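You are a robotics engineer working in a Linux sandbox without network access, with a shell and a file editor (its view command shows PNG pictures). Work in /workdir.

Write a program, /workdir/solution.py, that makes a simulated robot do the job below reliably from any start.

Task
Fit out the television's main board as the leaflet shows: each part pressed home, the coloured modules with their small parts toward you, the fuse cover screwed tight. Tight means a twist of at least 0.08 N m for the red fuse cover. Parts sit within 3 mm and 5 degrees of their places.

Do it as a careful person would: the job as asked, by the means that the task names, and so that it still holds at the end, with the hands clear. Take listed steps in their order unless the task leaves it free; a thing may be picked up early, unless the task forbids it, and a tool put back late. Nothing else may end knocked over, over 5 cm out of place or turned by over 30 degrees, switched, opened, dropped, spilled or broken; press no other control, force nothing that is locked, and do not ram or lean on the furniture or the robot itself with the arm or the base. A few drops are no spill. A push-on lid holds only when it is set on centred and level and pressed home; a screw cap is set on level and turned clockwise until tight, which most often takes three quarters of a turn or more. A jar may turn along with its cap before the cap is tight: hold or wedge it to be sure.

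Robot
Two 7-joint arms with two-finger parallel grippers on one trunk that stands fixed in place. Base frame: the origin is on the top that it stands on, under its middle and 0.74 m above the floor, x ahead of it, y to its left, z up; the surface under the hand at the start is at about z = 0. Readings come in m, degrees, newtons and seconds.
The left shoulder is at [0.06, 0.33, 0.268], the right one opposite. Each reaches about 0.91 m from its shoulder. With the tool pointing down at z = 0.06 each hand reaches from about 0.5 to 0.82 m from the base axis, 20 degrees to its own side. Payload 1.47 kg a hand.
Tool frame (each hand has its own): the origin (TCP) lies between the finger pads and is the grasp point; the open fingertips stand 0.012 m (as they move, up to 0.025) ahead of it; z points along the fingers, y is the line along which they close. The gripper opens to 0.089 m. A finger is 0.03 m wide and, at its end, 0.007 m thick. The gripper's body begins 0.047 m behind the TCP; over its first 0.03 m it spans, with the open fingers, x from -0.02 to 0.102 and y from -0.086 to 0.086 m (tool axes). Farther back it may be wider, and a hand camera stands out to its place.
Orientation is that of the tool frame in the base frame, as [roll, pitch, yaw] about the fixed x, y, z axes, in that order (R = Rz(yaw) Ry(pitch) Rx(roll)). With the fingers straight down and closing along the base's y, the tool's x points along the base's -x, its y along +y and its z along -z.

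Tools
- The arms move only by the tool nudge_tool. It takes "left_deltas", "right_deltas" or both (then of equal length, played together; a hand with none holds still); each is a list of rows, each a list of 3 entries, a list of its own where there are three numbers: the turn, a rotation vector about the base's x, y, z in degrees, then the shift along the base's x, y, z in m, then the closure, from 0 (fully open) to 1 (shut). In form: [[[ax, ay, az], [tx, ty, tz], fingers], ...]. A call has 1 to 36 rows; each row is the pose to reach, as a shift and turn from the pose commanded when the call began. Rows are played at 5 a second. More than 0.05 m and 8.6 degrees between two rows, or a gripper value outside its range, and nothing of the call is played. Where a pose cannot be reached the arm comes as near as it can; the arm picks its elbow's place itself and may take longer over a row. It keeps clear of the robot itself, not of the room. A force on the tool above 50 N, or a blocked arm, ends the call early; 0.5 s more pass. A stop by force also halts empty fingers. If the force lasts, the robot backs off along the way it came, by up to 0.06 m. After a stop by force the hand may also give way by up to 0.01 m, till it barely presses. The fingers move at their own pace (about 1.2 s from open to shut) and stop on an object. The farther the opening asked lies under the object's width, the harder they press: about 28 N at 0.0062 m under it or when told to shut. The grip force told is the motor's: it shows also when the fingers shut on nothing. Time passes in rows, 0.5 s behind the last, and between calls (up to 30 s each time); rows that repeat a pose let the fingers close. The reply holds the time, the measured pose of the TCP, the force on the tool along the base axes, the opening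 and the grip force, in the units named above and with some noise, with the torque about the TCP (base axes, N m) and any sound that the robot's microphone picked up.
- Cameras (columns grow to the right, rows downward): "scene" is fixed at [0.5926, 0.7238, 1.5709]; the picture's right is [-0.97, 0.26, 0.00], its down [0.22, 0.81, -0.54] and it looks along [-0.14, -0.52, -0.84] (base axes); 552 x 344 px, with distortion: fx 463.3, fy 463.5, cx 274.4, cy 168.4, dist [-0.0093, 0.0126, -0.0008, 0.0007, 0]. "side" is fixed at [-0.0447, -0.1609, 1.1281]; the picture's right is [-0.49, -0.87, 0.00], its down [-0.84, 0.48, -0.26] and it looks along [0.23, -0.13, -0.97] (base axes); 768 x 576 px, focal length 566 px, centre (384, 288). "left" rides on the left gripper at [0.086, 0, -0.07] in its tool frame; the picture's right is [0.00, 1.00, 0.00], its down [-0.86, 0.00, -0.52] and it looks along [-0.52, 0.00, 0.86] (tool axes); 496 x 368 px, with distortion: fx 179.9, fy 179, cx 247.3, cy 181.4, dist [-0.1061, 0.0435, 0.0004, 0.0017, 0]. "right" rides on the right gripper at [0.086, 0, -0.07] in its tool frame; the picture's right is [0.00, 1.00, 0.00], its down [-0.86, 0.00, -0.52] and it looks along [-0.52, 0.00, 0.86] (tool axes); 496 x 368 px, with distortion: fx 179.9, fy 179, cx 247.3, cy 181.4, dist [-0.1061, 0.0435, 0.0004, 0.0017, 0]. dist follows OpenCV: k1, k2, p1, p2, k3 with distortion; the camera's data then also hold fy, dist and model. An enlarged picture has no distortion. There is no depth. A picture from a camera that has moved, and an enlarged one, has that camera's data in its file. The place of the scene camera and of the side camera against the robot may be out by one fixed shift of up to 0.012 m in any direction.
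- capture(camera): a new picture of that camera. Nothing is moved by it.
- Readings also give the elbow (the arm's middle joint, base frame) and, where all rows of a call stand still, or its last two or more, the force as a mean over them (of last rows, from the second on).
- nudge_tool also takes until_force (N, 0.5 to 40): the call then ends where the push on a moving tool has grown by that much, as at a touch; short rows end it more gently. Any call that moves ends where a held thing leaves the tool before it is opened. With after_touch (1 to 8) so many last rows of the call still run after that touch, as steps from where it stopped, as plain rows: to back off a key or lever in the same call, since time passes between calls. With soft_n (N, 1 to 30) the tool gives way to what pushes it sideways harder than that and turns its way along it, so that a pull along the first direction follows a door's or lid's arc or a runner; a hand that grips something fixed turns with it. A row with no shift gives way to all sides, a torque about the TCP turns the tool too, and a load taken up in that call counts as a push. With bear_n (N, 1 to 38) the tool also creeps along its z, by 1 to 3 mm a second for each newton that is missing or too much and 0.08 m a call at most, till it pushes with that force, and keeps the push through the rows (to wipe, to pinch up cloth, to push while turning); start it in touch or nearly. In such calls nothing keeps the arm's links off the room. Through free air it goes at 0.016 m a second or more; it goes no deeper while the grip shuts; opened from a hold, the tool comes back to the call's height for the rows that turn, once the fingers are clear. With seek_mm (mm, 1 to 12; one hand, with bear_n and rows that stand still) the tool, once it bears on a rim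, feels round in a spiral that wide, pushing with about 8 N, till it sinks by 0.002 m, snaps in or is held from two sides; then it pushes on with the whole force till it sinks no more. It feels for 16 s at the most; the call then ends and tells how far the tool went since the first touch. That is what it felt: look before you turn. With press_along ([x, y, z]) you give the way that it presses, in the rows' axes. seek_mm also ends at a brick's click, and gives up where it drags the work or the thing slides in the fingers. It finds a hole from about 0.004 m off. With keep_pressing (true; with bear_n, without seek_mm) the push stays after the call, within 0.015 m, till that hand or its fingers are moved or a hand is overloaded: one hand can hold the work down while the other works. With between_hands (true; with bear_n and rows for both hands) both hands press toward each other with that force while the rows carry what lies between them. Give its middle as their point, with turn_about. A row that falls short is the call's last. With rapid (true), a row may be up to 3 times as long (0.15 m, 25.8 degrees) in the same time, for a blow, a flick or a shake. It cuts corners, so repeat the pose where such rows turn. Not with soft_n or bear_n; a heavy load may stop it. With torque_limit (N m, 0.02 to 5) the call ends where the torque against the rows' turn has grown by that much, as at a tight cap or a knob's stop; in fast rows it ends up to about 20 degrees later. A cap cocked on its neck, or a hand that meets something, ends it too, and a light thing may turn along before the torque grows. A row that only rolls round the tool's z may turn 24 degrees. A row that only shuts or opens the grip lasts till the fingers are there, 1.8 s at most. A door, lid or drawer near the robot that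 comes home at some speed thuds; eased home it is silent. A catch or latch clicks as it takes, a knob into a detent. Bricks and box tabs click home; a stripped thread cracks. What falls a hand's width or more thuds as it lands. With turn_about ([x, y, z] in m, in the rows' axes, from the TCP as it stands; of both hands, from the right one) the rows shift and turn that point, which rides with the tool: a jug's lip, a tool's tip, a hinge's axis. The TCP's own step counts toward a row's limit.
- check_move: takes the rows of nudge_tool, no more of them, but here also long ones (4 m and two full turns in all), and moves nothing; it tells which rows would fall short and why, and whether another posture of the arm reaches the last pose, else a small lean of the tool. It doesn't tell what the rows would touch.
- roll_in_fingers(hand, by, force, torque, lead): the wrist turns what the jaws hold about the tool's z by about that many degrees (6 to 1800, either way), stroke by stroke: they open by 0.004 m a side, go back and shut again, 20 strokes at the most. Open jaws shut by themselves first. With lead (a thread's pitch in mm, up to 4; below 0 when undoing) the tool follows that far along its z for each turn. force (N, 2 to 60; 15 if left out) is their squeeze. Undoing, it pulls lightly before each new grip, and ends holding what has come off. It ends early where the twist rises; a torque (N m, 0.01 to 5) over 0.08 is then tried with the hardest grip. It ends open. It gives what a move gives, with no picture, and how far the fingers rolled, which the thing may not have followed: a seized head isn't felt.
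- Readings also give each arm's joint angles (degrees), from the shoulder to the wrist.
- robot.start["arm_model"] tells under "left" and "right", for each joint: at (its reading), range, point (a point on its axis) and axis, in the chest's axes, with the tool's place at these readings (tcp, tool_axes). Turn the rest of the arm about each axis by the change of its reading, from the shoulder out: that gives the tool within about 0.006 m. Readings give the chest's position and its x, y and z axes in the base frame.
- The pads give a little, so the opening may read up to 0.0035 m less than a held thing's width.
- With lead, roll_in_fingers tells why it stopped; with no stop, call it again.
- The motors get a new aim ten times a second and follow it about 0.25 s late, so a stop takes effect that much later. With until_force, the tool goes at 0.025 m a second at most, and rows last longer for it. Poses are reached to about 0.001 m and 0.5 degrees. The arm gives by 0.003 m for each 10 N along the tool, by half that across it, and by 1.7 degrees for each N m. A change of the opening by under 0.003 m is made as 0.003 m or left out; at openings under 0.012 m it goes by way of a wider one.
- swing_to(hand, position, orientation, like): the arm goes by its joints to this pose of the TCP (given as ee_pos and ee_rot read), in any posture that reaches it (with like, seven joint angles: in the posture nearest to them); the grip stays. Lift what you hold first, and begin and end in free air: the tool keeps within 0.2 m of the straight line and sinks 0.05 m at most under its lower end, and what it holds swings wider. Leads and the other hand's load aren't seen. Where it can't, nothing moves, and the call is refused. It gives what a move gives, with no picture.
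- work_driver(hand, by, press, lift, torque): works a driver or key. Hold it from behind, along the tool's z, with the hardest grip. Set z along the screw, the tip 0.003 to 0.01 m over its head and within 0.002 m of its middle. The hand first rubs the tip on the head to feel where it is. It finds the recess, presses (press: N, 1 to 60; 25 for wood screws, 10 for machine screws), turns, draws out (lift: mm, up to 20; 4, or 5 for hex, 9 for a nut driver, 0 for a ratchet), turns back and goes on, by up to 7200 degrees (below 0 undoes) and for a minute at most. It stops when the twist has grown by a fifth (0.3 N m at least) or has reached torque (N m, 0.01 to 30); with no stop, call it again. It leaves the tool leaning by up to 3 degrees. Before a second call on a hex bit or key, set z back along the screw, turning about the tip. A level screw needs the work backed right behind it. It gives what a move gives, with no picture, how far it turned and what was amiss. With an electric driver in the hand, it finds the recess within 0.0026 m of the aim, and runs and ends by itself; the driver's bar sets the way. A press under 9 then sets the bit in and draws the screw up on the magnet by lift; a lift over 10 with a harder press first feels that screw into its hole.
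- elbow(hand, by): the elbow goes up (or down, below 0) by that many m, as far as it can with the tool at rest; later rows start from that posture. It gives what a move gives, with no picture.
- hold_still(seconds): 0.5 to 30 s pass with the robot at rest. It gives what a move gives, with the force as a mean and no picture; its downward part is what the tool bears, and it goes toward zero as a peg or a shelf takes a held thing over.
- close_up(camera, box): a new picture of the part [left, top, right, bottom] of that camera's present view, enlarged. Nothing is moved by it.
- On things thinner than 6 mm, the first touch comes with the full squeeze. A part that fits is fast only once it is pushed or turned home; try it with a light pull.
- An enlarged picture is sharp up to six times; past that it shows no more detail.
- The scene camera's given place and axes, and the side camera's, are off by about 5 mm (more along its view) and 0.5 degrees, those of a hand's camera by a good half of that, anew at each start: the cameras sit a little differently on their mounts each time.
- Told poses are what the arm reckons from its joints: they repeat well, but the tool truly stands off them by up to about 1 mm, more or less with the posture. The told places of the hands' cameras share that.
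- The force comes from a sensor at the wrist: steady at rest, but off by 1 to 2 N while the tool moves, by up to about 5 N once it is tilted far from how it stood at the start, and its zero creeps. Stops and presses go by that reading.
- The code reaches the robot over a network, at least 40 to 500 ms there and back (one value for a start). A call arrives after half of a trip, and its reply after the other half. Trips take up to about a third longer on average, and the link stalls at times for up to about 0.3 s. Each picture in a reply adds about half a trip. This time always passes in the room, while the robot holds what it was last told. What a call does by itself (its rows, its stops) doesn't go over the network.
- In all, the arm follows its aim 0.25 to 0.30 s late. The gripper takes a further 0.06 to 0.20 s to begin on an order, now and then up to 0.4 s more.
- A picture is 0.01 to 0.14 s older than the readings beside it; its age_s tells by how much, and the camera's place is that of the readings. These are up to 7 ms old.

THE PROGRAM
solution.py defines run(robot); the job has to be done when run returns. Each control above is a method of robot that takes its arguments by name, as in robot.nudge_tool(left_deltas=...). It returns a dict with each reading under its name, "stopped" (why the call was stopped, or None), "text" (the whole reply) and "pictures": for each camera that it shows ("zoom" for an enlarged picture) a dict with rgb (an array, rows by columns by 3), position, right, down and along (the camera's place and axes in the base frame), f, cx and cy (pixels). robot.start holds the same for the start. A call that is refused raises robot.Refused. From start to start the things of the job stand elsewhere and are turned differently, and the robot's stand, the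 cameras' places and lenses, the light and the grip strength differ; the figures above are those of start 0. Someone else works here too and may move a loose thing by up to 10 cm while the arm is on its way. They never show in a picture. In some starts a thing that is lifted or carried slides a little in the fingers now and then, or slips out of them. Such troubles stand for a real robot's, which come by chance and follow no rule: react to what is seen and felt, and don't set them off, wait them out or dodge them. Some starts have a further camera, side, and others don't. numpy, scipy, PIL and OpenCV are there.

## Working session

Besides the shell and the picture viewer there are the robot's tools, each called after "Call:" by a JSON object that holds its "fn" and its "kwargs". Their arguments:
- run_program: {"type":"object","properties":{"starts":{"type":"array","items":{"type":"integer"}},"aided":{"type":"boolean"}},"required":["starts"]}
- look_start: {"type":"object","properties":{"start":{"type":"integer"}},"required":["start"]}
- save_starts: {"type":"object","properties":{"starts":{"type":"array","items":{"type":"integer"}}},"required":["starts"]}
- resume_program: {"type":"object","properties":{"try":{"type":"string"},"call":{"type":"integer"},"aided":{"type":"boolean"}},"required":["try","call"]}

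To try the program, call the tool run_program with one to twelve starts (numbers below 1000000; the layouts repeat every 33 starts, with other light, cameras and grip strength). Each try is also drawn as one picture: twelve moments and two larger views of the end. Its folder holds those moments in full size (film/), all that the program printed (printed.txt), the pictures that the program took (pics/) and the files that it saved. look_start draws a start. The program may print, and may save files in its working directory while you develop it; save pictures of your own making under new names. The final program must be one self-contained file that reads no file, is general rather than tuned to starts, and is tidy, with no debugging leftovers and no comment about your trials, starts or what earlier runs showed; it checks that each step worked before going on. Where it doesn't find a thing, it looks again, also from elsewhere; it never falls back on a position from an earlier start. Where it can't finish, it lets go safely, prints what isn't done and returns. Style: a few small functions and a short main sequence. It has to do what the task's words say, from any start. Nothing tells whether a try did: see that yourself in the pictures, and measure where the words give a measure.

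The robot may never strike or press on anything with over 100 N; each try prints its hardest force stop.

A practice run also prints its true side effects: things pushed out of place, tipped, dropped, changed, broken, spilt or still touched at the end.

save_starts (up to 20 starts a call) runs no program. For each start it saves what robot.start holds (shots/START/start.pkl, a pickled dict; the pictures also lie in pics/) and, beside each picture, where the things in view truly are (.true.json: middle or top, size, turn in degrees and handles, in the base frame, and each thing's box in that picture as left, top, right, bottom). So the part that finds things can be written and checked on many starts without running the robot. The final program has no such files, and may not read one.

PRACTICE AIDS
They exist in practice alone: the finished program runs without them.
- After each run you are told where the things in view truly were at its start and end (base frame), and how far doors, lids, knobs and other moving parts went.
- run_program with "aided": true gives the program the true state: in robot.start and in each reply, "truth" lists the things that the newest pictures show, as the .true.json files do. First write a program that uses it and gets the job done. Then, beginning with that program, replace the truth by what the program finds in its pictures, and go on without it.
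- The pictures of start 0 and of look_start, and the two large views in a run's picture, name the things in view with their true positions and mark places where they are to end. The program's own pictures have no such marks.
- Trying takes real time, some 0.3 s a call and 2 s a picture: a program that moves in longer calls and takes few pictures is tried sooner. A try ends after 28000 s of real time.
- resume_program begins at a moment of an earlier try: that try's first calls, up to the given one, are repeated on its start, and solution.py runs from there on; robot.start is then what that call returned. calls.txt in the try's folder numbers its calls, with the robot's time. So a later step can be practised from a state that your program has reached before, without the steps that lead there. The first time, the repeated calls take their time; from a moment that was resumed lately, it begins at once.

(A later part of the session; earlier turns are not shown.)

```bash
cd /workdir && cat src/80_job* src/90_main* src/55_survey*
```

```text
# ---------------------------------------------------------------- the job

def deliver(cell, part, move, seat, whim):
    """Bring the held part where the move ends, or else somewhere safe; the hand is empty afterwards."""
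    arm = move.arm
    for attempt in range(1, 6):
        try:
            lift(cell, arm)
            return (set_down if move.stopovers else insert)(cell, arm, move.put)
        except Setback:
            if not arm.part:
                raise
            move = Planner(cell, part, seat, whim + attempt).move_on(arm, (0, 1, 2, ASIDE)[attempt // 2:]) or move
    let_go(cell, arm, arm.opening + 8 * MM, touch_down(arm, 0, 5 * MM))
    raise Setback(f"the {part.kind.name} can't be brought anywhere")


def carry(cell, part, move, seat, whim):
    """Make the move, unless there is no way to the part; if it goes wrong, the part's place is no longer known."""
    try:
        take(cell, part, move)
        deliver(cell, part, move, seat, whim)
    except NoWay:
        pass
    except Setback:
        cell.forget(part)
        raise


def make_room(cell, part, seat, whim):
    """Put aside a loose neighbour that hems the part in."""
    for other in sorted(cell.loose(), key=lambda other: np.linalg.norm(other.middle - part.middle))[1:4]:
        if np.linalg.norm(other.middle - part.middle) < 0.13:
            other = confirm(cell, other)
            if move := Planner(cell, other, seat, whim).first_move([ASIDE]):
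                carry(cell, other, move, seat, whim)
                return confirm(cell, other)
    raise Setback(f"the {part.kind.name} can't be got at")


def fetch(cell, kind, seat, whim):
    """Bring a part of that kind home, in as many moves as it takes."""
    part = min(cell.loose(kind), key=lambda part: np.linalg.norm(part.middle - seat[:3, 3]) + 0.3 * whim * RNG.random())
    pressed = False
    for _ in range(8):
        part = confirm(cell, part)
        in_socket = (misfit(kind, part.pose, seat) < [4 * MM, (kind.mouth - kind.seat + 1.5) * MM, 10]).all()
        if in_socket and kind is COVER:
            part.home = tighten(cell, part, seat)
        elif in_socket and not pressed:
            pressed, part.home = True, press_with_fingertips(cell, part, seat)
        elif move := Planner(cell, part, seat, whim).first_move():
            carry(cell, part, move, seat, whim)
        else:
            make_room(cell, part, seat, whim)
        if part.home:
            part.pose = seat
            return
    raise Setback(f"the {kind.name} won't stay where it is put")


def fit(cell, kind, seat):
    """Do one step of the leaflet; after a setback, look round afresh and try again."""
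    for attempt in range(12):
        if attempt % 4 == 0:
            for arm in cell.arms:
                arm.barred.clear()
        try:
            if attempt or not cell.loose(kind):
                survey(cell, kind, seat)
            return fetch(cell, kind, seat, whim=0.3 * attempt)
        except Setback as setback:
            trouble = setback
    raise trouble


def get_bearings(cell):
    for _ in range(3):
        try:
            locate_bench(cell)
            boards = [calibrate(cell, arm) for arm in cell.arms]
            cell.board = displaced(boards[0], step_between(*boards) / 2)
            for arm, board in zip(cell.arms, boards):
                arm.offset += (cell.board - board)[:3, 3]
            return
        except Setback as setback:
            trouble = setback
    raise trouble
def run(robot):
    cell, steps = Cell(robot), list(STEPS)
    try:
        get_bearings(cell)
        while steps:
            kind, at = steps[0]
            fit(cell, kind, cell.board @ pose(np.r_[at, kind.seat] * MM))
            steps.pop(0)
    except Setback as setback:
        print(f"Stopped: {setback}. Not fitted: {', '.join(kind.name for kind, _ in steps)}.")
    for arm in cell.arms:
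        with suppress(Setback):
            cell.park(arm)
# ---------------------------------------------------------------- looking round

def locate_bench(cell):
    """Find the board and the leaflet from high above; while the board doesn't show, look from other sides too."""
    sights = []
    for swivel in (0, 25, -25):
        for arm in cell.arms:
            cell.travel(arm, PARKED + swivel * np.eye(7)[0])
            view = cell.view(arm)
            rays = view.rays()
            x, y, _ = (view.eye - rays * view.eye[2] / np.minimum(rays[:, 2:], -1e-6)).T
            view.wood = arm.wood = np.median(view.tones[(x > 0.1) & (x < 0.55) & (np.abs(y) < 0.55)], axis=0)
            sights.append(Sight(view, cell.fixtures()))
        board, support = find_board(sights)
        if support > 0.25:
            break
    else:
        raise Setback("the board isn't to be seen")
    for sight in sights:
        sight.add([(SURROUNDS + TRAYS + BOARD, board)])
    cell.board, cell.leaflet = board, find_leaflet(board, sights)[0]


def calibrate(cell, arm):
    """Look at the board from four sides to learn how the arm's camera sits; returns the board's pose for this arm."""
    corners = apply(cell.board, lattice((-0.115, 0, 0.115), (-0.185, 0, 0.185), (0.03,)))
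    views = [cell.view(arm, corners) for heading in range(0, 360, 90) if cell.face(corners[4], heading, 18, 0.25, [arm])]
    if len(views) < 3:
        raise Setback(f"the {arm.side} camera can't get round the board")
    for shift, reaches in ((4, (3, 1.5, 0.8)), (1.5, (1.5, 0.8)), (1, (1, 0.8))):
        seen = []
        for view in views:
            view.pose = view.told @ arm.mount
            sights, T = [Sight(view, [(TABLE, cell.board)])], cell.board
            if shift > 2:
                T = climb(BOARD_SKIN, T[None], sights, spread([3, 3, 2], 0.3), keeps=(1, 2, 2, 2, 2, 1))[0]
            seen.append(align(BOARD, T, sights, spread(shift, 0.5), reaches)[0])
        arm.mount, cell.board = solve_mount(views, seen, cell.board)
    return cell.board


def floor_points(cell):
    """Points on all that a part could lie on within the arms' reach; on the board too once one has been lost."""
    bodies = [(STAND, np.eye(4)), (TABLE + SURROUNDS + TRAYS + FRAME, cell.board), (LEAFLET, cell.leaflet),
              *((part.kind.solids, part.pose) for part in cell.parts if part.home)]
    points, colour = floor_under(bodies, lattice(np.arange(-30, 850, 6), np.arange(-1100, 1100, 6)) * MM)
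    reach = np.hypot(points[:, 0] - 0.06, np.abs(points[:, 1]) - 0.33)
    return points[~np.isin(colour, (-1, UNKNOWN, PAPER)) & (reach < 0.8) & ((colour != CIRCUIT) | bool(cell.hints))]


def missing(cell, kinds=KINDS):
    """Those of the kinds of which a part's place isn't known."""
    known = [part.kind for part in cell.parts]
    return [kind for kind in kinds if known.count(kind) < KINDS[kind]]


def telling_headings(part):
    """The two sides from which a part shows which way round it is."""
    across, _, along = part.pose[:3, :3].T
    axis = along if abs(along[2]) < 0.7 else Y if part.kind.round else across
    if part.kind in MODULES.values() and abs(across[2]) < 0.7:
        axis = across
    heading = np.degrees(np.arctan2(axis[1], axis[0]))
    return heading + 12, heading + 168


def inspect(cell, guess, kinds):
    """Look closely, from two sides, at a guess; the part of those kinds that is there takes its place and is returned."""
    cell.forget(guess)
    part, sights, headings = guess, [], []
    while part and (fresh := [heading for heading in telling_headings(part)
                              if all(abs((heading - used + 180) % 360 - 180) > 50 for used in headings)]):
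        headings += fresh
        for heading in fresh:
            if arm := cell.face(part.middle, heading, 34, 0.21, unlike=[sight.view.eye for sight in sights[-1:]]):
                sights.append(Sight(cell.view(arm, around(part.middle, part.kind.radius + 22 * MM)), cell.bodies()))
        feet = floor_under([(TABLE + TRAYS + FRAME, cell.board)], part.middle[None])[0]
        part = recognise(missing(cell, kinds), part, feet, sights) if sights else None
    if part:
        cell.parts = [other for other in cell.parts if other.home or not other.overlaps(part)] + [part]
    return part


def take_stock(cell, view, floor, kinds, rests, visited):
    """Note the parts of those kinds that a view shows over the floor's points; returns which points it shows."""
    sight = Sight(view, cell.bodies(*cell.loose()))
    for part in cell.loose():
        gain, area = sight.judge(part.kind.skin, part.pose[None])[:, 0]
        if gain < -0.5 * area - 100:
            inspect(cell, part, KINDS)
    sight.add([(part.kind.solids, part.pose) for part in cell.loose()])
    shown = view.shows(floor, 30) & sight.sees(floor + 12 * MM * Z)
    while guess := pick_out(missing(cell, kinds), floor[shown], sight, rests, visited):
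        visited.append(guess.middle)
        if part := inspect(cell, guess, kinds):
            sight.add([(part.kind.solids, part.pose)])
    return shown


def look_closer(cell, target, heading, radius):
    arm = cell.face(target + 25 * MM * Z, heading, 23, 0.27)
    return arm and cell.view(arm, around(target, radius))


def search_racks(cell):
    for kinds, nests in RACKS:
        feet = apply(cell.board, np.array(nests) * MM)
        if missing(cell, kinds):
            if view := look_closer(cell, feet.mean(0), 160, np.ptp(feet, axis=0).max() / 2 + 50 * MM):
                take_stock(cell, view, feet, kinds, UPRIGHT, [])


def survey(cell, needed, seat):
    """Look for the parts whose places aren't known: in the racks, where one was lost, in its socket and all round."""
    search_racks(cell)
    floor, visited = floor_points(cell), []
    spots = floor[::17]
    apart = cdist(spots[:, :2], spots[:, :2])
    doubt = sum(weight * np.exp(-(np.linalg.norm((spots - centre)[:, :2], axis=1) / width) ** 2)
                for weight, centre, width in [(1, cell.board[:3, 3], 0.6), *((20, hint, 0.15) for hint in cell.hints)])
    for looks in range(45):
        if looks and not missing(cell) or looks >= 20 and cell.loose(needed):
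            break
        if looks % 20 == 3 and cell.hints and missing(cell, [needed]):
            inspect(cell, Part(needed, seat), [needed])
        if looks % 15 == 14:
            visited.clear()
        best = ((apart < 0.13) @ doubt).argmax()
        doubt[apart[best] < 0.1] *= 0.4
        if view := look_closer(cell, spots[best], RNG.uniform(0, 360), 0.15):
            doubt[take_stock(cell, view, floor, KINDS, ANY_REST, visited)[::17]] *= 0.05
    if not cell.loose(needed):
        cell.parts = [part for part in cell.parts if part.home]
        raise Setback(f"no {needed.name} is to be found")


def confirm(cell, part):
    """The part as a fresh look shows it."""
    found = inspect(cell, part, KINDS)
    if not found or found.kind is not part.kind:
        raise Setback(f"the {part.kind.name} isn't where it was")
    return found
```

```bash
cd /workdir && cat src/20_arm* src/30_vision* src/40_motion* src/50_cell*
```

```text
# ---------------------------------------------------------------- the arms' geometry
# Joint angles are in degrees and in the right arm's sense; lengths are those of an arm stretched upward.

SHOULDER = {"left": np.array([0.06, 0.33, 0.268]), "right": np.array([0.06, -0.33, 0.268])}
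SENSE = {"left": np.array([-1, 1, -1, 1, -1, 1, -1]), "right": np.ones(7)}
ELBOW, WRIST = np.array([0.0525, 0, 0.293]), np.array([-0.025, 0, 0.6355])
TOOL = pose([-0.101, 0, 0.8824], np.diag([-1, -1, 1]))
PIVOTS = np.array([0 * Z, 0 * Z, 0 * Z, ELBOW, WRIST, WRIST, TOOL[:3, 3]])
LOWEST, HIGHEST = np.array([-175, -116, -175, -3, -175, -95, -175]), np.array([175, 118, 175, 181, 175, 178, 175])
DOWN = pose(axes=np.diag([-1, 1, -1]))
CAMERA = pose([0.086, 0, -0.07], np.array([[0, 1, 0], [-0.8555, 0, -0.5178], [-0.5178, 0, 0.8555]]).T)
WIDEST = 88.9 * MM


def beads(a, b, radius):
    """Balls (centre and radius) that fill a capsule given in mm."""
    count = 1 + int(np.ceil(np.linalg.norm(np.subtract(b, a)) / (0.8 * radius)))
    return np.c_[np.linspace(a, b, count), np.full(count, radius)] * MM


LIMBS = [(0, beads((0, 0, -240), (0, 0, -110), 50)), (1, beads((0, 0, -70), (0, 0, 5), 52)),
         (2, beads((0, 65, 0), (0, 65, 110), 50)), (2, beads((0, 0, 130), (0, 0, 200), 48)),
         (3, beads((15, 0, 230), (52, 0, 293), 48)), (4, beads((52, -60, 293), (-25, -50, 390), 46)),
         (4, beads((-25, 0, 400), (-25, 0, 470), 43)), (5, beads((-25, -30, 500), (-25, -60, 530), 33)),
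         (5, beads((-25, -68, 560), (-25, -85, 635), 35)), (6, beads((-25, -55, 635), (-25, 0, 635), 43)),
         (6, beads((-101, 0, 615), (-101, 0, 700), 42))]
LINK_BALLS = np.vstack([balls for _, balls in LIMBS])
LINK_OF = np.concatenate([[link] * len(balls) for link, balls in LIMBS])
BODY_BALLS = np.vstack([beads((0, -14, -105), (0, 14, -105), 38), beads((0, 0, -150), (0, 0, -130), 42),
                        beads((0, -24, -67), (0, 24, -67), 20), beads((-43, 0, -92), (-43, 0, -106), 19),
                        beads((45, 0, -110), (75, 0, -95), 14), beads((89, -4, -74), (89, 4, -74), 22)])


def tip_ahead(opening):
    """How far the fingertips stand ahead of the TCP."""
    return np.sqrt(0.055 ** 2 - (opening / 2 - 0.009) ** 2) - 0.0299


@cache
def finger_balls(opening):
    """Points on both fingers and balls round their knuckles, in the tool frame."""
    inner, tip = opening / 2 / MM, tip_ahead(opening) / MM
    skin = [(x, y, tip - back, 0) for back in (0, 5, 10, 16, 23, 31, 40, 50) for x in (-15.5, -8, 0, 8, 15.5)
            for y in (inner, inner + 7 + 0.44 * back)]
    finger = np.vstack([np.array(skin) * MM, beads((0, inner + 22, tip - 64), (0, 42, -90), 20)])
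    return np.vstack([finger, finger * [1, -1, 1, 1]])


def hand_balls(opening, load=np.empty((0, 3))):
    """The gripper and the points of what it holds, in the tool frame."""
    return np.vstack([BODY_BALLS, finger_balls(opening), np.c_[load, np.zeros(len(load))]])


def spin(axis, degrees):
    cross = np.cross(np.eye(3), axis)
    angle = np.radians(degrees)[..., None, None]
    return np.eye(3) + np.sin(angle) * cross + (1 - np.cos(angle)) * (cross @ cross)


def links(side, joints):
    """How each link is displaced from the stretched arm, for rows of joint angles."""
    out = np.tile(pose(SHOULDER[side]), (len(joints), 8, 1, 1))
    for j, pivot in enumerate(PIVOTS):
        R, before = spin(Y if j % 2 else Z, joints[:, j]), out[:, j, :3, :3]
        out[:, j + 1, :3, :3] = before @ R
        out[:, j + 1, :3, 3] = out[:, j, :3, 3] + (before @ (pivot - R @ pivot)[..., None])[..., 0]
    return out


def tool_pose(side, joints):
    return links(side, joints[None])[0, 7] @ TOOL


def arm_balls(side, joints, hand):
    """Centres of the links' balls and then of the hand's (given in the tool frame), for rows of joint angles."""
    local = np.vstack([LINK_BALLS[:, :3] * [1, SENSE[side][0], 1], apply(TOOL, hand[:, :3])])
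    frames = links(side, joints)[:, np.r_[LINK_OF, np.full(len(hand), 7)], :3]
    return np.einsum("nbij,bj->nbi", frames[..., :3], local) + frames[..., 3]


def postures(side, T):
    """Joint angles that reach the tool pose T: a row for each branch and angle of the last joint, NaN if none."""
    q7 = np.repeat(np.arange(-168.0, 169, 4), 2)
    R6 = T[:3, :3] @ TOOL[:3, :3].T @ spin(Z, -q7)
    seen = (SHOULDER[side] - T[:3, 3]) @ R6 - (WRIST - TOOL[:3, 3])
    forearm = WRIST - ELBOW
    with np.errstate(invalid="ignore"):
        bend = np.arccos(((seen ** 2).sum(1) - ELBOW @ ELBOW - forearm @ forearm)
                         / (2 * np.linalg.norm(ELBOW) * np.linalg.norm(forearm)))
        q4 = np.degrees(bend + np.arctan2(*ELBOW[::2]) - np.arctan2(*forearm[::2]))
        wanted = -spin(Y, -q4) @ ELBOW - forearm
        q6 = np.degrees(np.resize([1, -1], len(q7)) * np.arccos(wanted[:, 2] / np.hypot(seen[:, 0], seen[:, 2]))
                        - np.arctan2(seen[:, 0], seen[:, 2]))
    tipped = (spin(Y, q6) @ seen[..., None])[..., 0]
    q5 = np.degrees(np.arctan2(0, wanted[:, 0]) - np.arctan2(tipped[:, 1], tipped[:, 0]))
    R3 = R6 @ (spin(Y, q4) @ spin(Z, q5) @ spin(Y, q6)).transpose(0, 2, 1)
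    shoulder = np.degrees(np.c_[np.arctan2(R3[:, 1, 2], R3[:, 0, 2]), np.arccos(np.clip(R3[:, 2, 2], -1, 1)),
                                np.arctan2(R3[:, 2, 1], -R3[:, 2, 0])])
    rest = np.c_[q4, q5, q6, q7]
    joints = np.vstack([np.c_[shoulder, rest], np.c_[shoulder * [1, -1, 1] + [180, 0, 180], rest]])
    joints = (joints + 180) % 360 - 180
    joints[~((joints > LOWEST + 4) & (joints < HIGHEST - 4)).all(1)] = np.nan
    return joints


def casing(balls):
    return block(UNKNOWN, *np.c_[(balls[:, :3] - balls[:, 3:]).min(0), (balls[:, :3] + balls[:, 3:]).max(0)] / MM)


LIMB_SOLIDS = {side: [casing(balls * [1, sense[0], 1, 1]) for _, balls in LIMBS] for side, sense in SENSE.items()}
PALM = block(UNKNOWN, 42, 172, (-160, -47))


def limbs(side, joints, tcp, opening):
    """The arm and its hand as bodies that may hide things."""
    inner, tip = opening / 2 / MM, tip_ahead(opening) / MM
    finger = Solid(UNKNOWN, *([(-16, inner, z), (16, inner, z), (16, inner + thick, z), (-16, inner + thick, z)]
                              for z, thick in ((tip - 75, 42), (tip + 1, 8))))
    frames = links(side, joints[None])[0]
    return [([finger, PALM], tcp), ([finger], tcp @ turn(Z, 180)),
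            *(([solid], frames[link]) for solid, (link, _) in zip(LIMB_SOLIDS[side], LIMBS))]
# ---------------------------------------------------------------- pictures

def sample(image, pixels):
    return cv2.remap(image, pixels.astype(np.float32), None, cv2.INTER_LINEAR, borderMode=cv2.BORDER_REPLICATE)


class View:
    """An enlarged (so undistorted) picture, the pose of its camera and the robot's limbs that may be in it."""

    def __init__(self, picture, arm, limbs):
        axes = Rotation.from_matrix(np.column_stack([picture[k] for k in ("right", "down", "along")]))
        self.told = pose(picture["position"] + arm.offset, axes.as_matrix())
        self.pose, self.wood, self.limbs = self.told @ arm.mount, arm.wood, limbs
        self.f, self.centre = picture["f"], np.array([picture["cx"], picture["cy"]])
        self.rgb = picture["rgb"].astype(np.float32)
        self.size = np.array(self.rgb.shape[1::-1])
        self.columns, self.rows = self.size // 2        # of the grid on which colours are judged
        self.grid = np.stack(np.meshgrid(np.arange(self.columns), np.arange(self.rows)), -1) * 2 + 0.5

    @property
    def eye(self):
        return self.pose[:3, 3]

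    @cached_property
    def slopes(self):
        level = cv2.GaussianBlur(np.log(self.rgb + 25), (0, 0), 0.8)
        return [cv2.Scharr(level, -1, *order, scale=1 / 32) for order in ((1, 0), (0, 1))]

    @cached_property
    def tones(self):
        """Brightness, red against green and green against blue on the grid, as logarithms."""
        return np.log(sample(self.rgb, self.grid).reshape(-1, 3) + 10) @ [[1 / 3, 1, 0], [1 / 3, -1, 1], [1 / 3, 0, -1]]

    @cached_property
    def likeness(self):
        """How well each colour suits each point of the grid: 0 for the best one, down to -4."""
        tones = (self.tones - self.wood).T.astype(np.float32, order="C")

        def chance(shade):
            off = sum(((tone - mean) / width) ** 2 for tone, mean, width in zip(tones, shade, shade[3:]))
            return (1 + off / 7) ** -5 / math.prod(shade[3:])

        chances = np.array([sum(map(chance, shades)) / len(shades) for shades in PALETTE.values()])
        return np.vstack([np.log(chances / chances.max(0) + 0.02), np.full_like(tones[0], -0.7)])

    def project(self, points):
        local = apply(inverse(self.pose), points)
        return local[..., :2] / np.maximum(local[..., 2:], 1e-6) * self.f + self.centre

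    def rays(self):
        flat = (self.grid.reshape(-1, 2) - self.centre) / self.f
        return np.c_[flat, np.ones(len(flat))] @ self.pose[:3, :3].T

    def shows(self, points, border):
        pixels = self.project(points)
        return ((pixels > border) & (pixels < self.size - 1 - border)).all(-1)


class Sight:
    """A view, the depth that the known bodies have in it and how well they explain its colours."""

    def __init__(self, view, bodies):
        self.view, self.rays = view, view.rays()
        self.depth, self.colour = np.full(len(self.rays), 10.0), np.full(len(self.rays), UNKNOWN)
        self.add(view.limbs + bodies)

    def add(self, bodies):
        depth, colour = cast(bodies, self.view.eye, self.rays)
        self.colour, self.depth = np.where(depth < self.depth, colour, self.colour), np.minimum(depth, self.depth)
        self.__dict__.pop("explained", None)

    @cached_property
    def explained(self):
        colours = self.colour.astype(np.uint8).reshape(self.view.rows, -1)
        borders = cv2.morphologyEx(colours, cv2.MORPH_GRADIENT, np.ones((3, 3), np.uint8)).ravel() > 0
        like = np.take_along_axis(self.view.likeness, self.colour[None], 0)[0]
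        return np.where(borders | (self.colour == PAPER), np.maximum(like, -0.7), like)

    def spots(self, points):
        """The grid's index for points in the camera's axes (x, y, z first), and whether they are in plain view."""
        view, depth = self.view, np.maximum(points[2], 1e-3)
        column, row = (((points[k] / depth * view.f + view.centre[k] + 0.5) / 2).astype(np.int32) for k in (0, 1))
        inside = (column > 1) & (column < view.columns - 2) & (row > 1) & (row < view.rows - 2)
        index = (row * view.columns + column) * inside
        return index, inside & (depth < self.depth[index] + 3 * MM)

    def sees(self, points):
        return self.spots(apply(inverse(self.view.pose), points).T)[1]

    def judge(self, skin, poses):
        """For each pose: how much better than the known bodies the skin explains the view, and its area in view."""
        local = (inverse(self.view.pose) @ poses)[:, :3].astype(np.float32)
        points = np.c_[skin.points, np.ones(len(skin.points))].T.astype(np.float32)
        index, seen = self.spots(local.transpose(1, 0, 2) @ points)
        to_eye = -unit(np.einsum("nij,ni->nj", local[:, :, :3], local[:, :, 3]))
        mirrors = (skin.colours == METAL) & (poses[:, 2, :3] @ skin.normals.T < 0.5)
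        area = np.maximum(to_eye @ skin.normals.T, 0) * (seen & ~mirrors) * skin.area / MM ** 2
        return np.array([(area * (self.view.likeness[skin.colours, index] - self.explained[index])).sum(1), area.sum(1)])


class Edges:
    """A model's edge points that a sight shows, and the steps in the picture within so many mm across them."""

    def __init__(self, sight, solids, T, reach, body=()):
        view = self.view = sight.view
        eye = apply(inverse(T), view.eye)
        point, inset, along, contour = (np.concatenate(a) for a in zip(*(solid.outline(eye) for solid in solids)))
        keep = np.flatnonzero(sight.sees(apply(T, point)))
        depth, _ = cast([([*solids, *body], np.eye(4))], eye, point[keep] - eye)
        keep = keep[(1 - depth) * np.linalg.norm(point[keep] - eye, axis=1) < 0.3 * MM]
        self.points, self.weight = (point + inset)[keep], np.where(contour[keep], 1.0, 0.5)
        if len(keep):
            self.width = max(2, round(reach * MM * view.f / np.linalg.norm(self.points - eye, axis=1).mean()))
            self.search(apply(T, self.points), along[keep] @ T[:3, :3].T)

    def search(self, points, along):
        self.pixels = self.view.project(points)
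        tangent = unit(self.view.project(points + along * 0.1 * MM) - self.pixels)
        self.normal = tangent[:, ::-1] * [1, -1]
        offsets = np.arange(-self.width - 1, self.width + 2)
        lines = self.pixels[:, None] + offsets[:, None] * self.normal[:, None]
        du, dv = (sum(sample(image, lines + k * tangent[:, None]) for k in (-2, 0, 2)) / 3 for image in self.view.slopes)
        across, lengthwise = (((du * way[:, :1, None] + dv * way[:, 1:, None]) ** 2).sum(2)
                              for way in (self.normal, tangent))
        step = np.sqrt(np.maximum(across - 3 * lengthwise, 0))
        before, here, after = step[:, :-2], step[:, 1:-1], step[:, 2:]
        peak = (here > before) & (here >= after)
        self.where = offsets[1:-1] + peak * 0.5 * (before - after) / np.minimum(before - 2 * here + after, -1e-9)
        self.strength = peak * here ** 2 / (here ** 2 + 0.03 ** 2)

    def pull(self, T, narrow):
        """The normal equations that draw the pose to the nearest steps, and how much of the edges has one."""
        view, world, sigma = self.view, apply(T, self.points), max(0.7, narrow * self.width)
        now = view.project(world)
        miss = self.where - ((now - self.pixels) * self.normal).sum(1, keepdims=True)
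        share = self.strength * np.exp(-0.5 * (miss / sigma) ** 2)
        support = share.sum(1)
        miss = (share * miss).sum(1) / (support + 1e-9)
        trust = self.weight * support / (support + 0.15) / (2 * sigma) ** 2
        gradient = np.c_[self.normal * view.f, -(self.normal * (now - view.centre)).sum(1)] @ view.pose[:3, :3].T
        gradient /= (world - view.eye) @ view.pose[:3, 2:3]
        jacobian = np.c_[gradient, np.cross(world - T[:3, 3], gradient)]
        return jacobian.T @ (jacobian * trust[:, None]), jacobian.T @ (miss * trust), self.weight @ share.max(1)


def edges_in(sights, *model):
    return [edges for sight in sights if len((edges := Edges(sight, *model)).points)]


def align(solids, T, sights, leeway, reaches=(3, 1.5, 0.8)):
    """Move a model onto the edges in the sights; returns its pose and the share of its edges that was found."""
    prior, stiffness = T, np.linalg.inv(leeway @ leeway.T)
    for reach in reaches:
        groups = edges_in(sights, solids, T, reach)
        if not groups:
            return T, 0.0
        for narrow in (0.6, 0.45, 0.35, 0.3, 0.3):
            matrix, pull, found = map(sum, zip(*(edges.pull(T, narrow) for edges in groups)))
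            T = displaced(T, np.linalg.solve(matrix + stiffness, pull + stiffness @ step_between(T, prior)))
    return T, found / (sum(edges.weight.sum() for edges in groups) + 3)


def solve_mount(views, seen, board):
    """The camera's mount and the board's pose that best explain where each view has seen the board."""
    marks = lattice((-0.09, 0, 0.09), (-0.16, -0.05, 0.05, 0.16), (0.034,))
    leeway = np.r_[spread(3, 0.3).diagonal(), spread([50, 50, 0.5], [0.05, 0.05, 5]).diagonal()]

    def bearings(camera, T):
        return unit(apply(inverse(camera) @ T, marks))

    def misses(x):
        mount, T = displaced(np.eye(4), x[:6]), displaced(board, x[6:])
        errors = [bearings(view.told @ mount, T) - bearings(view.pose, where) for view, where in zip(views, seen)]
        return np.r_[np.ravel(errors) / 0.003, x / leeway]

    x = least_squares(misses, np.zeros(12), x_scale=leeway).x
    return displaced(np.eye(4), x[:6]), displaced(board, x[6:])
# ---------------------------------------------------------------- moving an arm

class Setback(Exception):
    """A step didn't go as planned."""


class NoWay(Setback):
    """No clear way was found for an arm."""


class Arm:
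    def __init__(self, robot, side):
        self.robot, self.side = robot, side
        self.mount = np.eye(4)      # the camera's true pose from its told one
        self.offset = np.zeros(3)   # the hand's true place from its told one
        self.wood = np.zeros(3)     # the tone of the bench in its camera
        self.closure, self.snapped = 0.0, False
        self.part = self.grasp = None
        self.barred = []            # tool poses that the robot wouldn't go to
        self.read(robot.start)

    def read(self, reply):
        def reading(name):
            return np.array(reply[f"{self.side}_{name}"], float)

        axes = Rotation.from_euler("xyz", reading("ee_rot"), degrees=True).as_matrix()
        self.tcp = pose(reading("ee_pos") + self.offset, axes)
        self.joints = reading("joint angles") * SENSE[self.side]
        self.force, self.opening = reading("contact_force"), float(reading("opening"))
        self.stopped = reply.get("stopped")
        self.snapped |= any(line.startswith("heard") and "snap" in line for line in reply.get("text", "").split("\n"))
        return reply

    def call(self, control, **arguments):
        self.stopped = None
        try:
            reply = self.read(getattr(self.robot, control)(**arguments))
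        except self.robot.Refused as refusal:
            raise Setback(f"{control} was refused: {refusal}") from None
        if self.part and self.opening < 0.4 * self.grasp.width:
            lost, self.part = self.part, None
            raise Setback(f"the {lost.kind.name} slipped out of the fingers")
        return reply

    def hand(self):
        """The balls of the gripper and of what it holds."""
        if not self.part:
            return hand_balls(self.opening)
        return hand_balls(self.opening, apply(inverse(self.grasp.tool), self.part.kind.skin.points[::5]))

    def play(self, steps, **options):
        rows = [[np.degrees(step[3:]).tolist(), step[:3].tolist(), self.closure] for step in steps]
        self.call("nudge_tool", **{f"{self.side}_deltas": rows}, **options)

    def shift(self, by):
        """Move by so much and come to rest, so that the force reads true."""
        self.play([np.r_[by, 0, 0, 0]] * 3)

    def slide(self, goal, pace=25 * MM, **options):
        """Go straight to the goal, so far a row."""
        step = step_between(self.tcp, goal)
        count = int(np.clip(np.ceil(max(np.linalg.norm(step[:3]) / pace, np.degrees(np.linalg.norm(step[3:])) / 6)), 1, 35))
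        self.play([step * min(1, row / count) for row in range(1, count + 2)], **options)

    def feel_way(self, goal, force=8):
        """Go to the goal through what should be free air, but for a touch at the very end."""
        self.slide(goal, until_force=force)
        short = np.linalg.norm(self.tcp[:3, 3] - goal[:3, 3])
        if self.stopped:
            if short > 2.5 * MM:
                raise Setback(f"the {self.side} hand met something: {self.stopped}")
            self.shift(0.7 * MM * Z)
        elif short > 4 * MM:
            self.barred.append(goal)
            raise Setback(f"the {self.side} hand fell short")

    def shuns(self, T):
        steps = (step_between(T, other) for other in self.barred)
        return any(np.linalg.norm(step[:2]) < 25 * MM and np.linalg.norm(step[3:]) < 0.4 for step in steps)

    def set_opening(self, opening):
        self.closure = float(np.clip(1 - opening / WIDEST, 0, 1))
        self.play([np.zeros(6)])

    def swing(self, joints):
        """One straight move of the joints; it fails unless the whole arm arrives."""
        goal = tool_pose(self.side, joints)
        self.call("swing_to", hand=self.side, position=goal[:3, 3].tolist(), like=(joints * SENSE[self.side]).tolist(),
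                  orientation=Rotation.from_matrix(goal[:3, :3]).as_euler("xyz", degrees=True).tolist())
        misses = np.linalg.norm(np.subtract(*arm_balls(self.side, np.array([joints, self.joints]), BODY_BALLS)), axis=1)
        if self.stopped or misses[-1] > 12 * MM or misses.max() > 45 * MM:
            raise Setback(f"the {self.side} arm didn't arrive: {self.stopped}")

    def hops(self, goal, least):
        """Split a straight move of the joints till the tool's place and tilt change evenly in each piece.

        The robot keeps to the straight move only then.
        """
        for count in range(least, 12):
            line = np.linspace(self.joints, goal, 8 * count + 1)
            tools = links(self.side, line)[:, 7] @ TOOL
            path = np.c_[tools[:, :3, 3], tools[:, 2, :3]]
            even = np.concatenate([np.linspace(a, b, 9)[:-1] for a, b in zip(path[::8], path[8::8])])
            stray, tilt = (even - path[:-1])[:, :3], angle(unit(even[:, 3:]), path[:-1, 3:])
            if np.linalg.norm(stray, axis=1).max() < 0.1 and stray[:, 2].max() < 0.035 and tilt.max() < 4:
                break
        return line[8::8]

    def picture(self, points=None):
        """An enlarged picture that takes in the points, or the whole view."""
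        lens = self.robot.start["pictures"][self.side]
        size = np.array(lens["rgb"].shape[1::-1])
        low, high = np.zeros(2), size
        if points is not None:
            local = apply(inverse(self.tcp @ CAMERA @ self.mount), points)
            flat = np.clip(local[:, :2] / np.maximum(local[:, 2:], 0.01), -1.4, 1.4)
            bulge = np.polyval([*lens["dist"][1::-1], 1], (flat ** 2).sum(1, keepdims=True))
            pixels = flat * bulge * lens["f"] + [lens["cx"], lens["cy"]]
            low = np.clip(pixels.min(0), 0, size - 20)
            high = np.clip(pixels.max(0), low + 20, size)
        return self.robot.close_up(camera=self.side, box=np.round([*low, *high]).astype(int).tolist())["pictures"]["zoom"]
# ---------------------------------------------------------------- the work cell

CRUISE = 95 * MM        # between jobs the hands and their loads keep above this
ATTITUDES = np.array([turn(Z, yaw) @ DOWN @ turn(Y, lean) for lean in (0, 18, -18, 36, -36) for yaw in range(0, 360, 30)])
VIEW_CHANGES = sorted(itertools.product((0, 25, -25, 50, -50, 90, -90, 180), (1, 0.6, 0.2), (0, 0.06, 0.14)),
                      key=lambda change: abs(change[0]) / 60 + 2 * (1 - change[1]) + 6 * change[2])


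def backed_off(T, height):
    """The tool raised by that much on the line along which its open fingers pass a part."""
    way, raised = Z - T[..., 2:3, 1] * T[..., :3, 1], T.copy()
    raised[..., :3, 3] += way * height / way[..., 2:]
    return raised


def aloft(T, hand):
    """The tool raised until all of the hand is at cruising height."""
    return backed_off(T, max(0, CRUISE + SAFE + 3 * MM - (apply(T, hand[:, :3])[:, 2] - hand[:, 3]).min()))


class Cell:
    """The two arms and what is known of the things round them."""

    def __init__(self, robot):
        self.arms = [Arm(robot, side) for side in SHOULDER]
        self.board = self.leaflet = None
        self.parts = []
        self.hints = []                 # places near which a part was lost
        self.busy = self.arms[0]        # the arm that was last at work

    def other(self, arm):
        return self.arms[arm is self.arms[0]]

    def loose(self, kind=None):
        return [part for part in self.parts if not part.home and kind in (None, part.kind)]

    def forget(self, part):
        if part in self.parts:
            self.parts.remove(part)
            self.hints = [part.middle, self.busy.tcp[:3, 3]]

    def fixtures(self):
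        if self.leaflet is None:
            return [(STAND, np.eye(4)), ([block(WOOD, 4000, 4000, (-40, 0))], np.eye(4))]
        return [(STAND, np.eye(4)), (TABLE + SURROUNDS + TRAYS + NESTS + BOARD, self.board), (LEAFLET, self.leaflet)]

    def bodies(self, *but):
        return self.fixtures() + [(part.kind.solids, part.pose) for part in self.parts if part not in but]

    def hulls(self, but=None):
        return [([part.kind.hull], part.pose) for part in self.parts if part is not but]

    def obstacles(self, arm, bodies, other_at=PARKED):
        hand = OPEN_HAND[OPEN_HAND[:, 3] > 0]
        radii = np.r_[LINK_BALLS[:, 3], hand[:, 3]] + ARMS_APART
        balls = np.c_[arm_balls(self.other(arm).side, other_at[None], hand)[0], radii]
        return Obstacles(self.fixtures() + bodies, np.vstack([MAST, balls]))

    def airspace(self, arm, other_at=PARKED):
        return self.obstacles(arm, [([block(UNKNOWN, 4000, 4000, (0, CRUISE / MM))], np.eye(4))], other_at)

    def rise(self, arm, **options):
        goal = aloft(arm.tcp, arm.hand())
        if goal[2, 3] > arm.tcp[2, 3] + 6 * MM:
            arm.slide(goal, **options)
            if arm.stopped:
                raise Setback(f"the {arm.side} hand is caught: {arm.stopped}")

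    def park(self, arm):
        if stride(arm.joints, PARKED) > 0.03:
            self.travel(arm, PARKED)

    def travel(self, arm, goal):
        """Swing the arm to the goal posture along a clear way, with the other arm out of it."""
        self.rise(arm)
        if goal is not PARKED:
            self.park(self.other(arm))
            self.busy = arm
        if stride(arm.joints, goal) < 5 * MM:
            return
        airspace, trouble = self.airspace(arm, self.other(arm).joints), "no clear way"
        for attempt in range(6):
            way, held = find_way(arm.side, arm.joints, goal, arm.hand(), airspace, RNG, attempt > 1), arm.part
            try:
                for corner in way or []:
                    for hop in arm.hops(corner, least=1 + attempt % 3):
                        arm.swing(hop)
                if way:
                    return
            except Setback as setback:
                if arm.stopped or arm.part is not held:
                    raise
                trouble = setback
        arm.barred.append(tool_pose(arm.side, goal))
        raise NoWay(f"the {arm.side} arm can't get there: {trouble}")

    def view(self, arm, points=None):
        robot = [body for each in self.arms for body in limbs(each.side, each.joints, each.tcp, each.opening)]
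        return View(arm.picture(points), arm, robot)

    def viewpoints(self, arm, target, eye):
        """The (cost, posture) options from which the arm's camera, at eye, has the target in clear view."""
        airspace = self.airspace(arm)
        poses = ATTITUDES[angle((ATTITUDES @ CAMERA)[:, :3, :3] @ unit(Z - 0.3 * Y), unit(target - eye)) < 17]
        poses[:, :3, 3] = eye - poses[:, :3, :3] @ CAMERA[:3, 3]
        for T in poses[(airspace.hand_gaps(poses, OPEN_HAND) > SAFE) & (poses[:, 0, 3] > 0.03)]:
            option = not arm.shuns(T) and reachable(arm.side, [T], OPEN_HAND, airspace, arm.joints)
            if option and option[0] - 0.5 * stride(arm.joints, option[1]) < 0.7:
                if cast(limbs(arm.side, option[1], T, WIDEST), eye, around(target, 10 * MM) - eye)[0].min() > 1:
                    yield option[0] + angle(T[:3, 2], -Z) / 200, option[1]

    def face(self, target, heading, slant, distance, arms=None, unlike=()):
        """Bring a camera to look down at the target from about that compass heading and slant; returns its arm.

        The view differs well from those from the points unlike.
        """
        arms = arms or sorted(self.arms, key=lambda arm: np.linalg.norm(SHOULDER[arm.side] - target)
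                              - min(0.15, stride(arm.joints, PARKED)))
        bodies = self.bodies()
        for swerve, share, farther in VIEW_CHANGES:
            eye = target + (distance + farther) * (turn(Z, heading + swerve) @ turn(Y, slant * share))[:3, 2]
            fresh = all(angle(unit(eye - target), unit(point - target)) > 29 for point in unlike)
            if fresh and eye[0] > -0.02 and cast(bodies, eye, (target - eye)[None])[0][0] > 0.97:
                for arm in arms:
                    if options := list(itertools.islice(self.viewpoints(arm, target, eye), 5)):
                        with suppress(NoWay):
                            self.travel(arm, min(options, key=lambda option: option[0])[1])
                            arm.set_opening(WIDEST)
                            return arm
        return None
```

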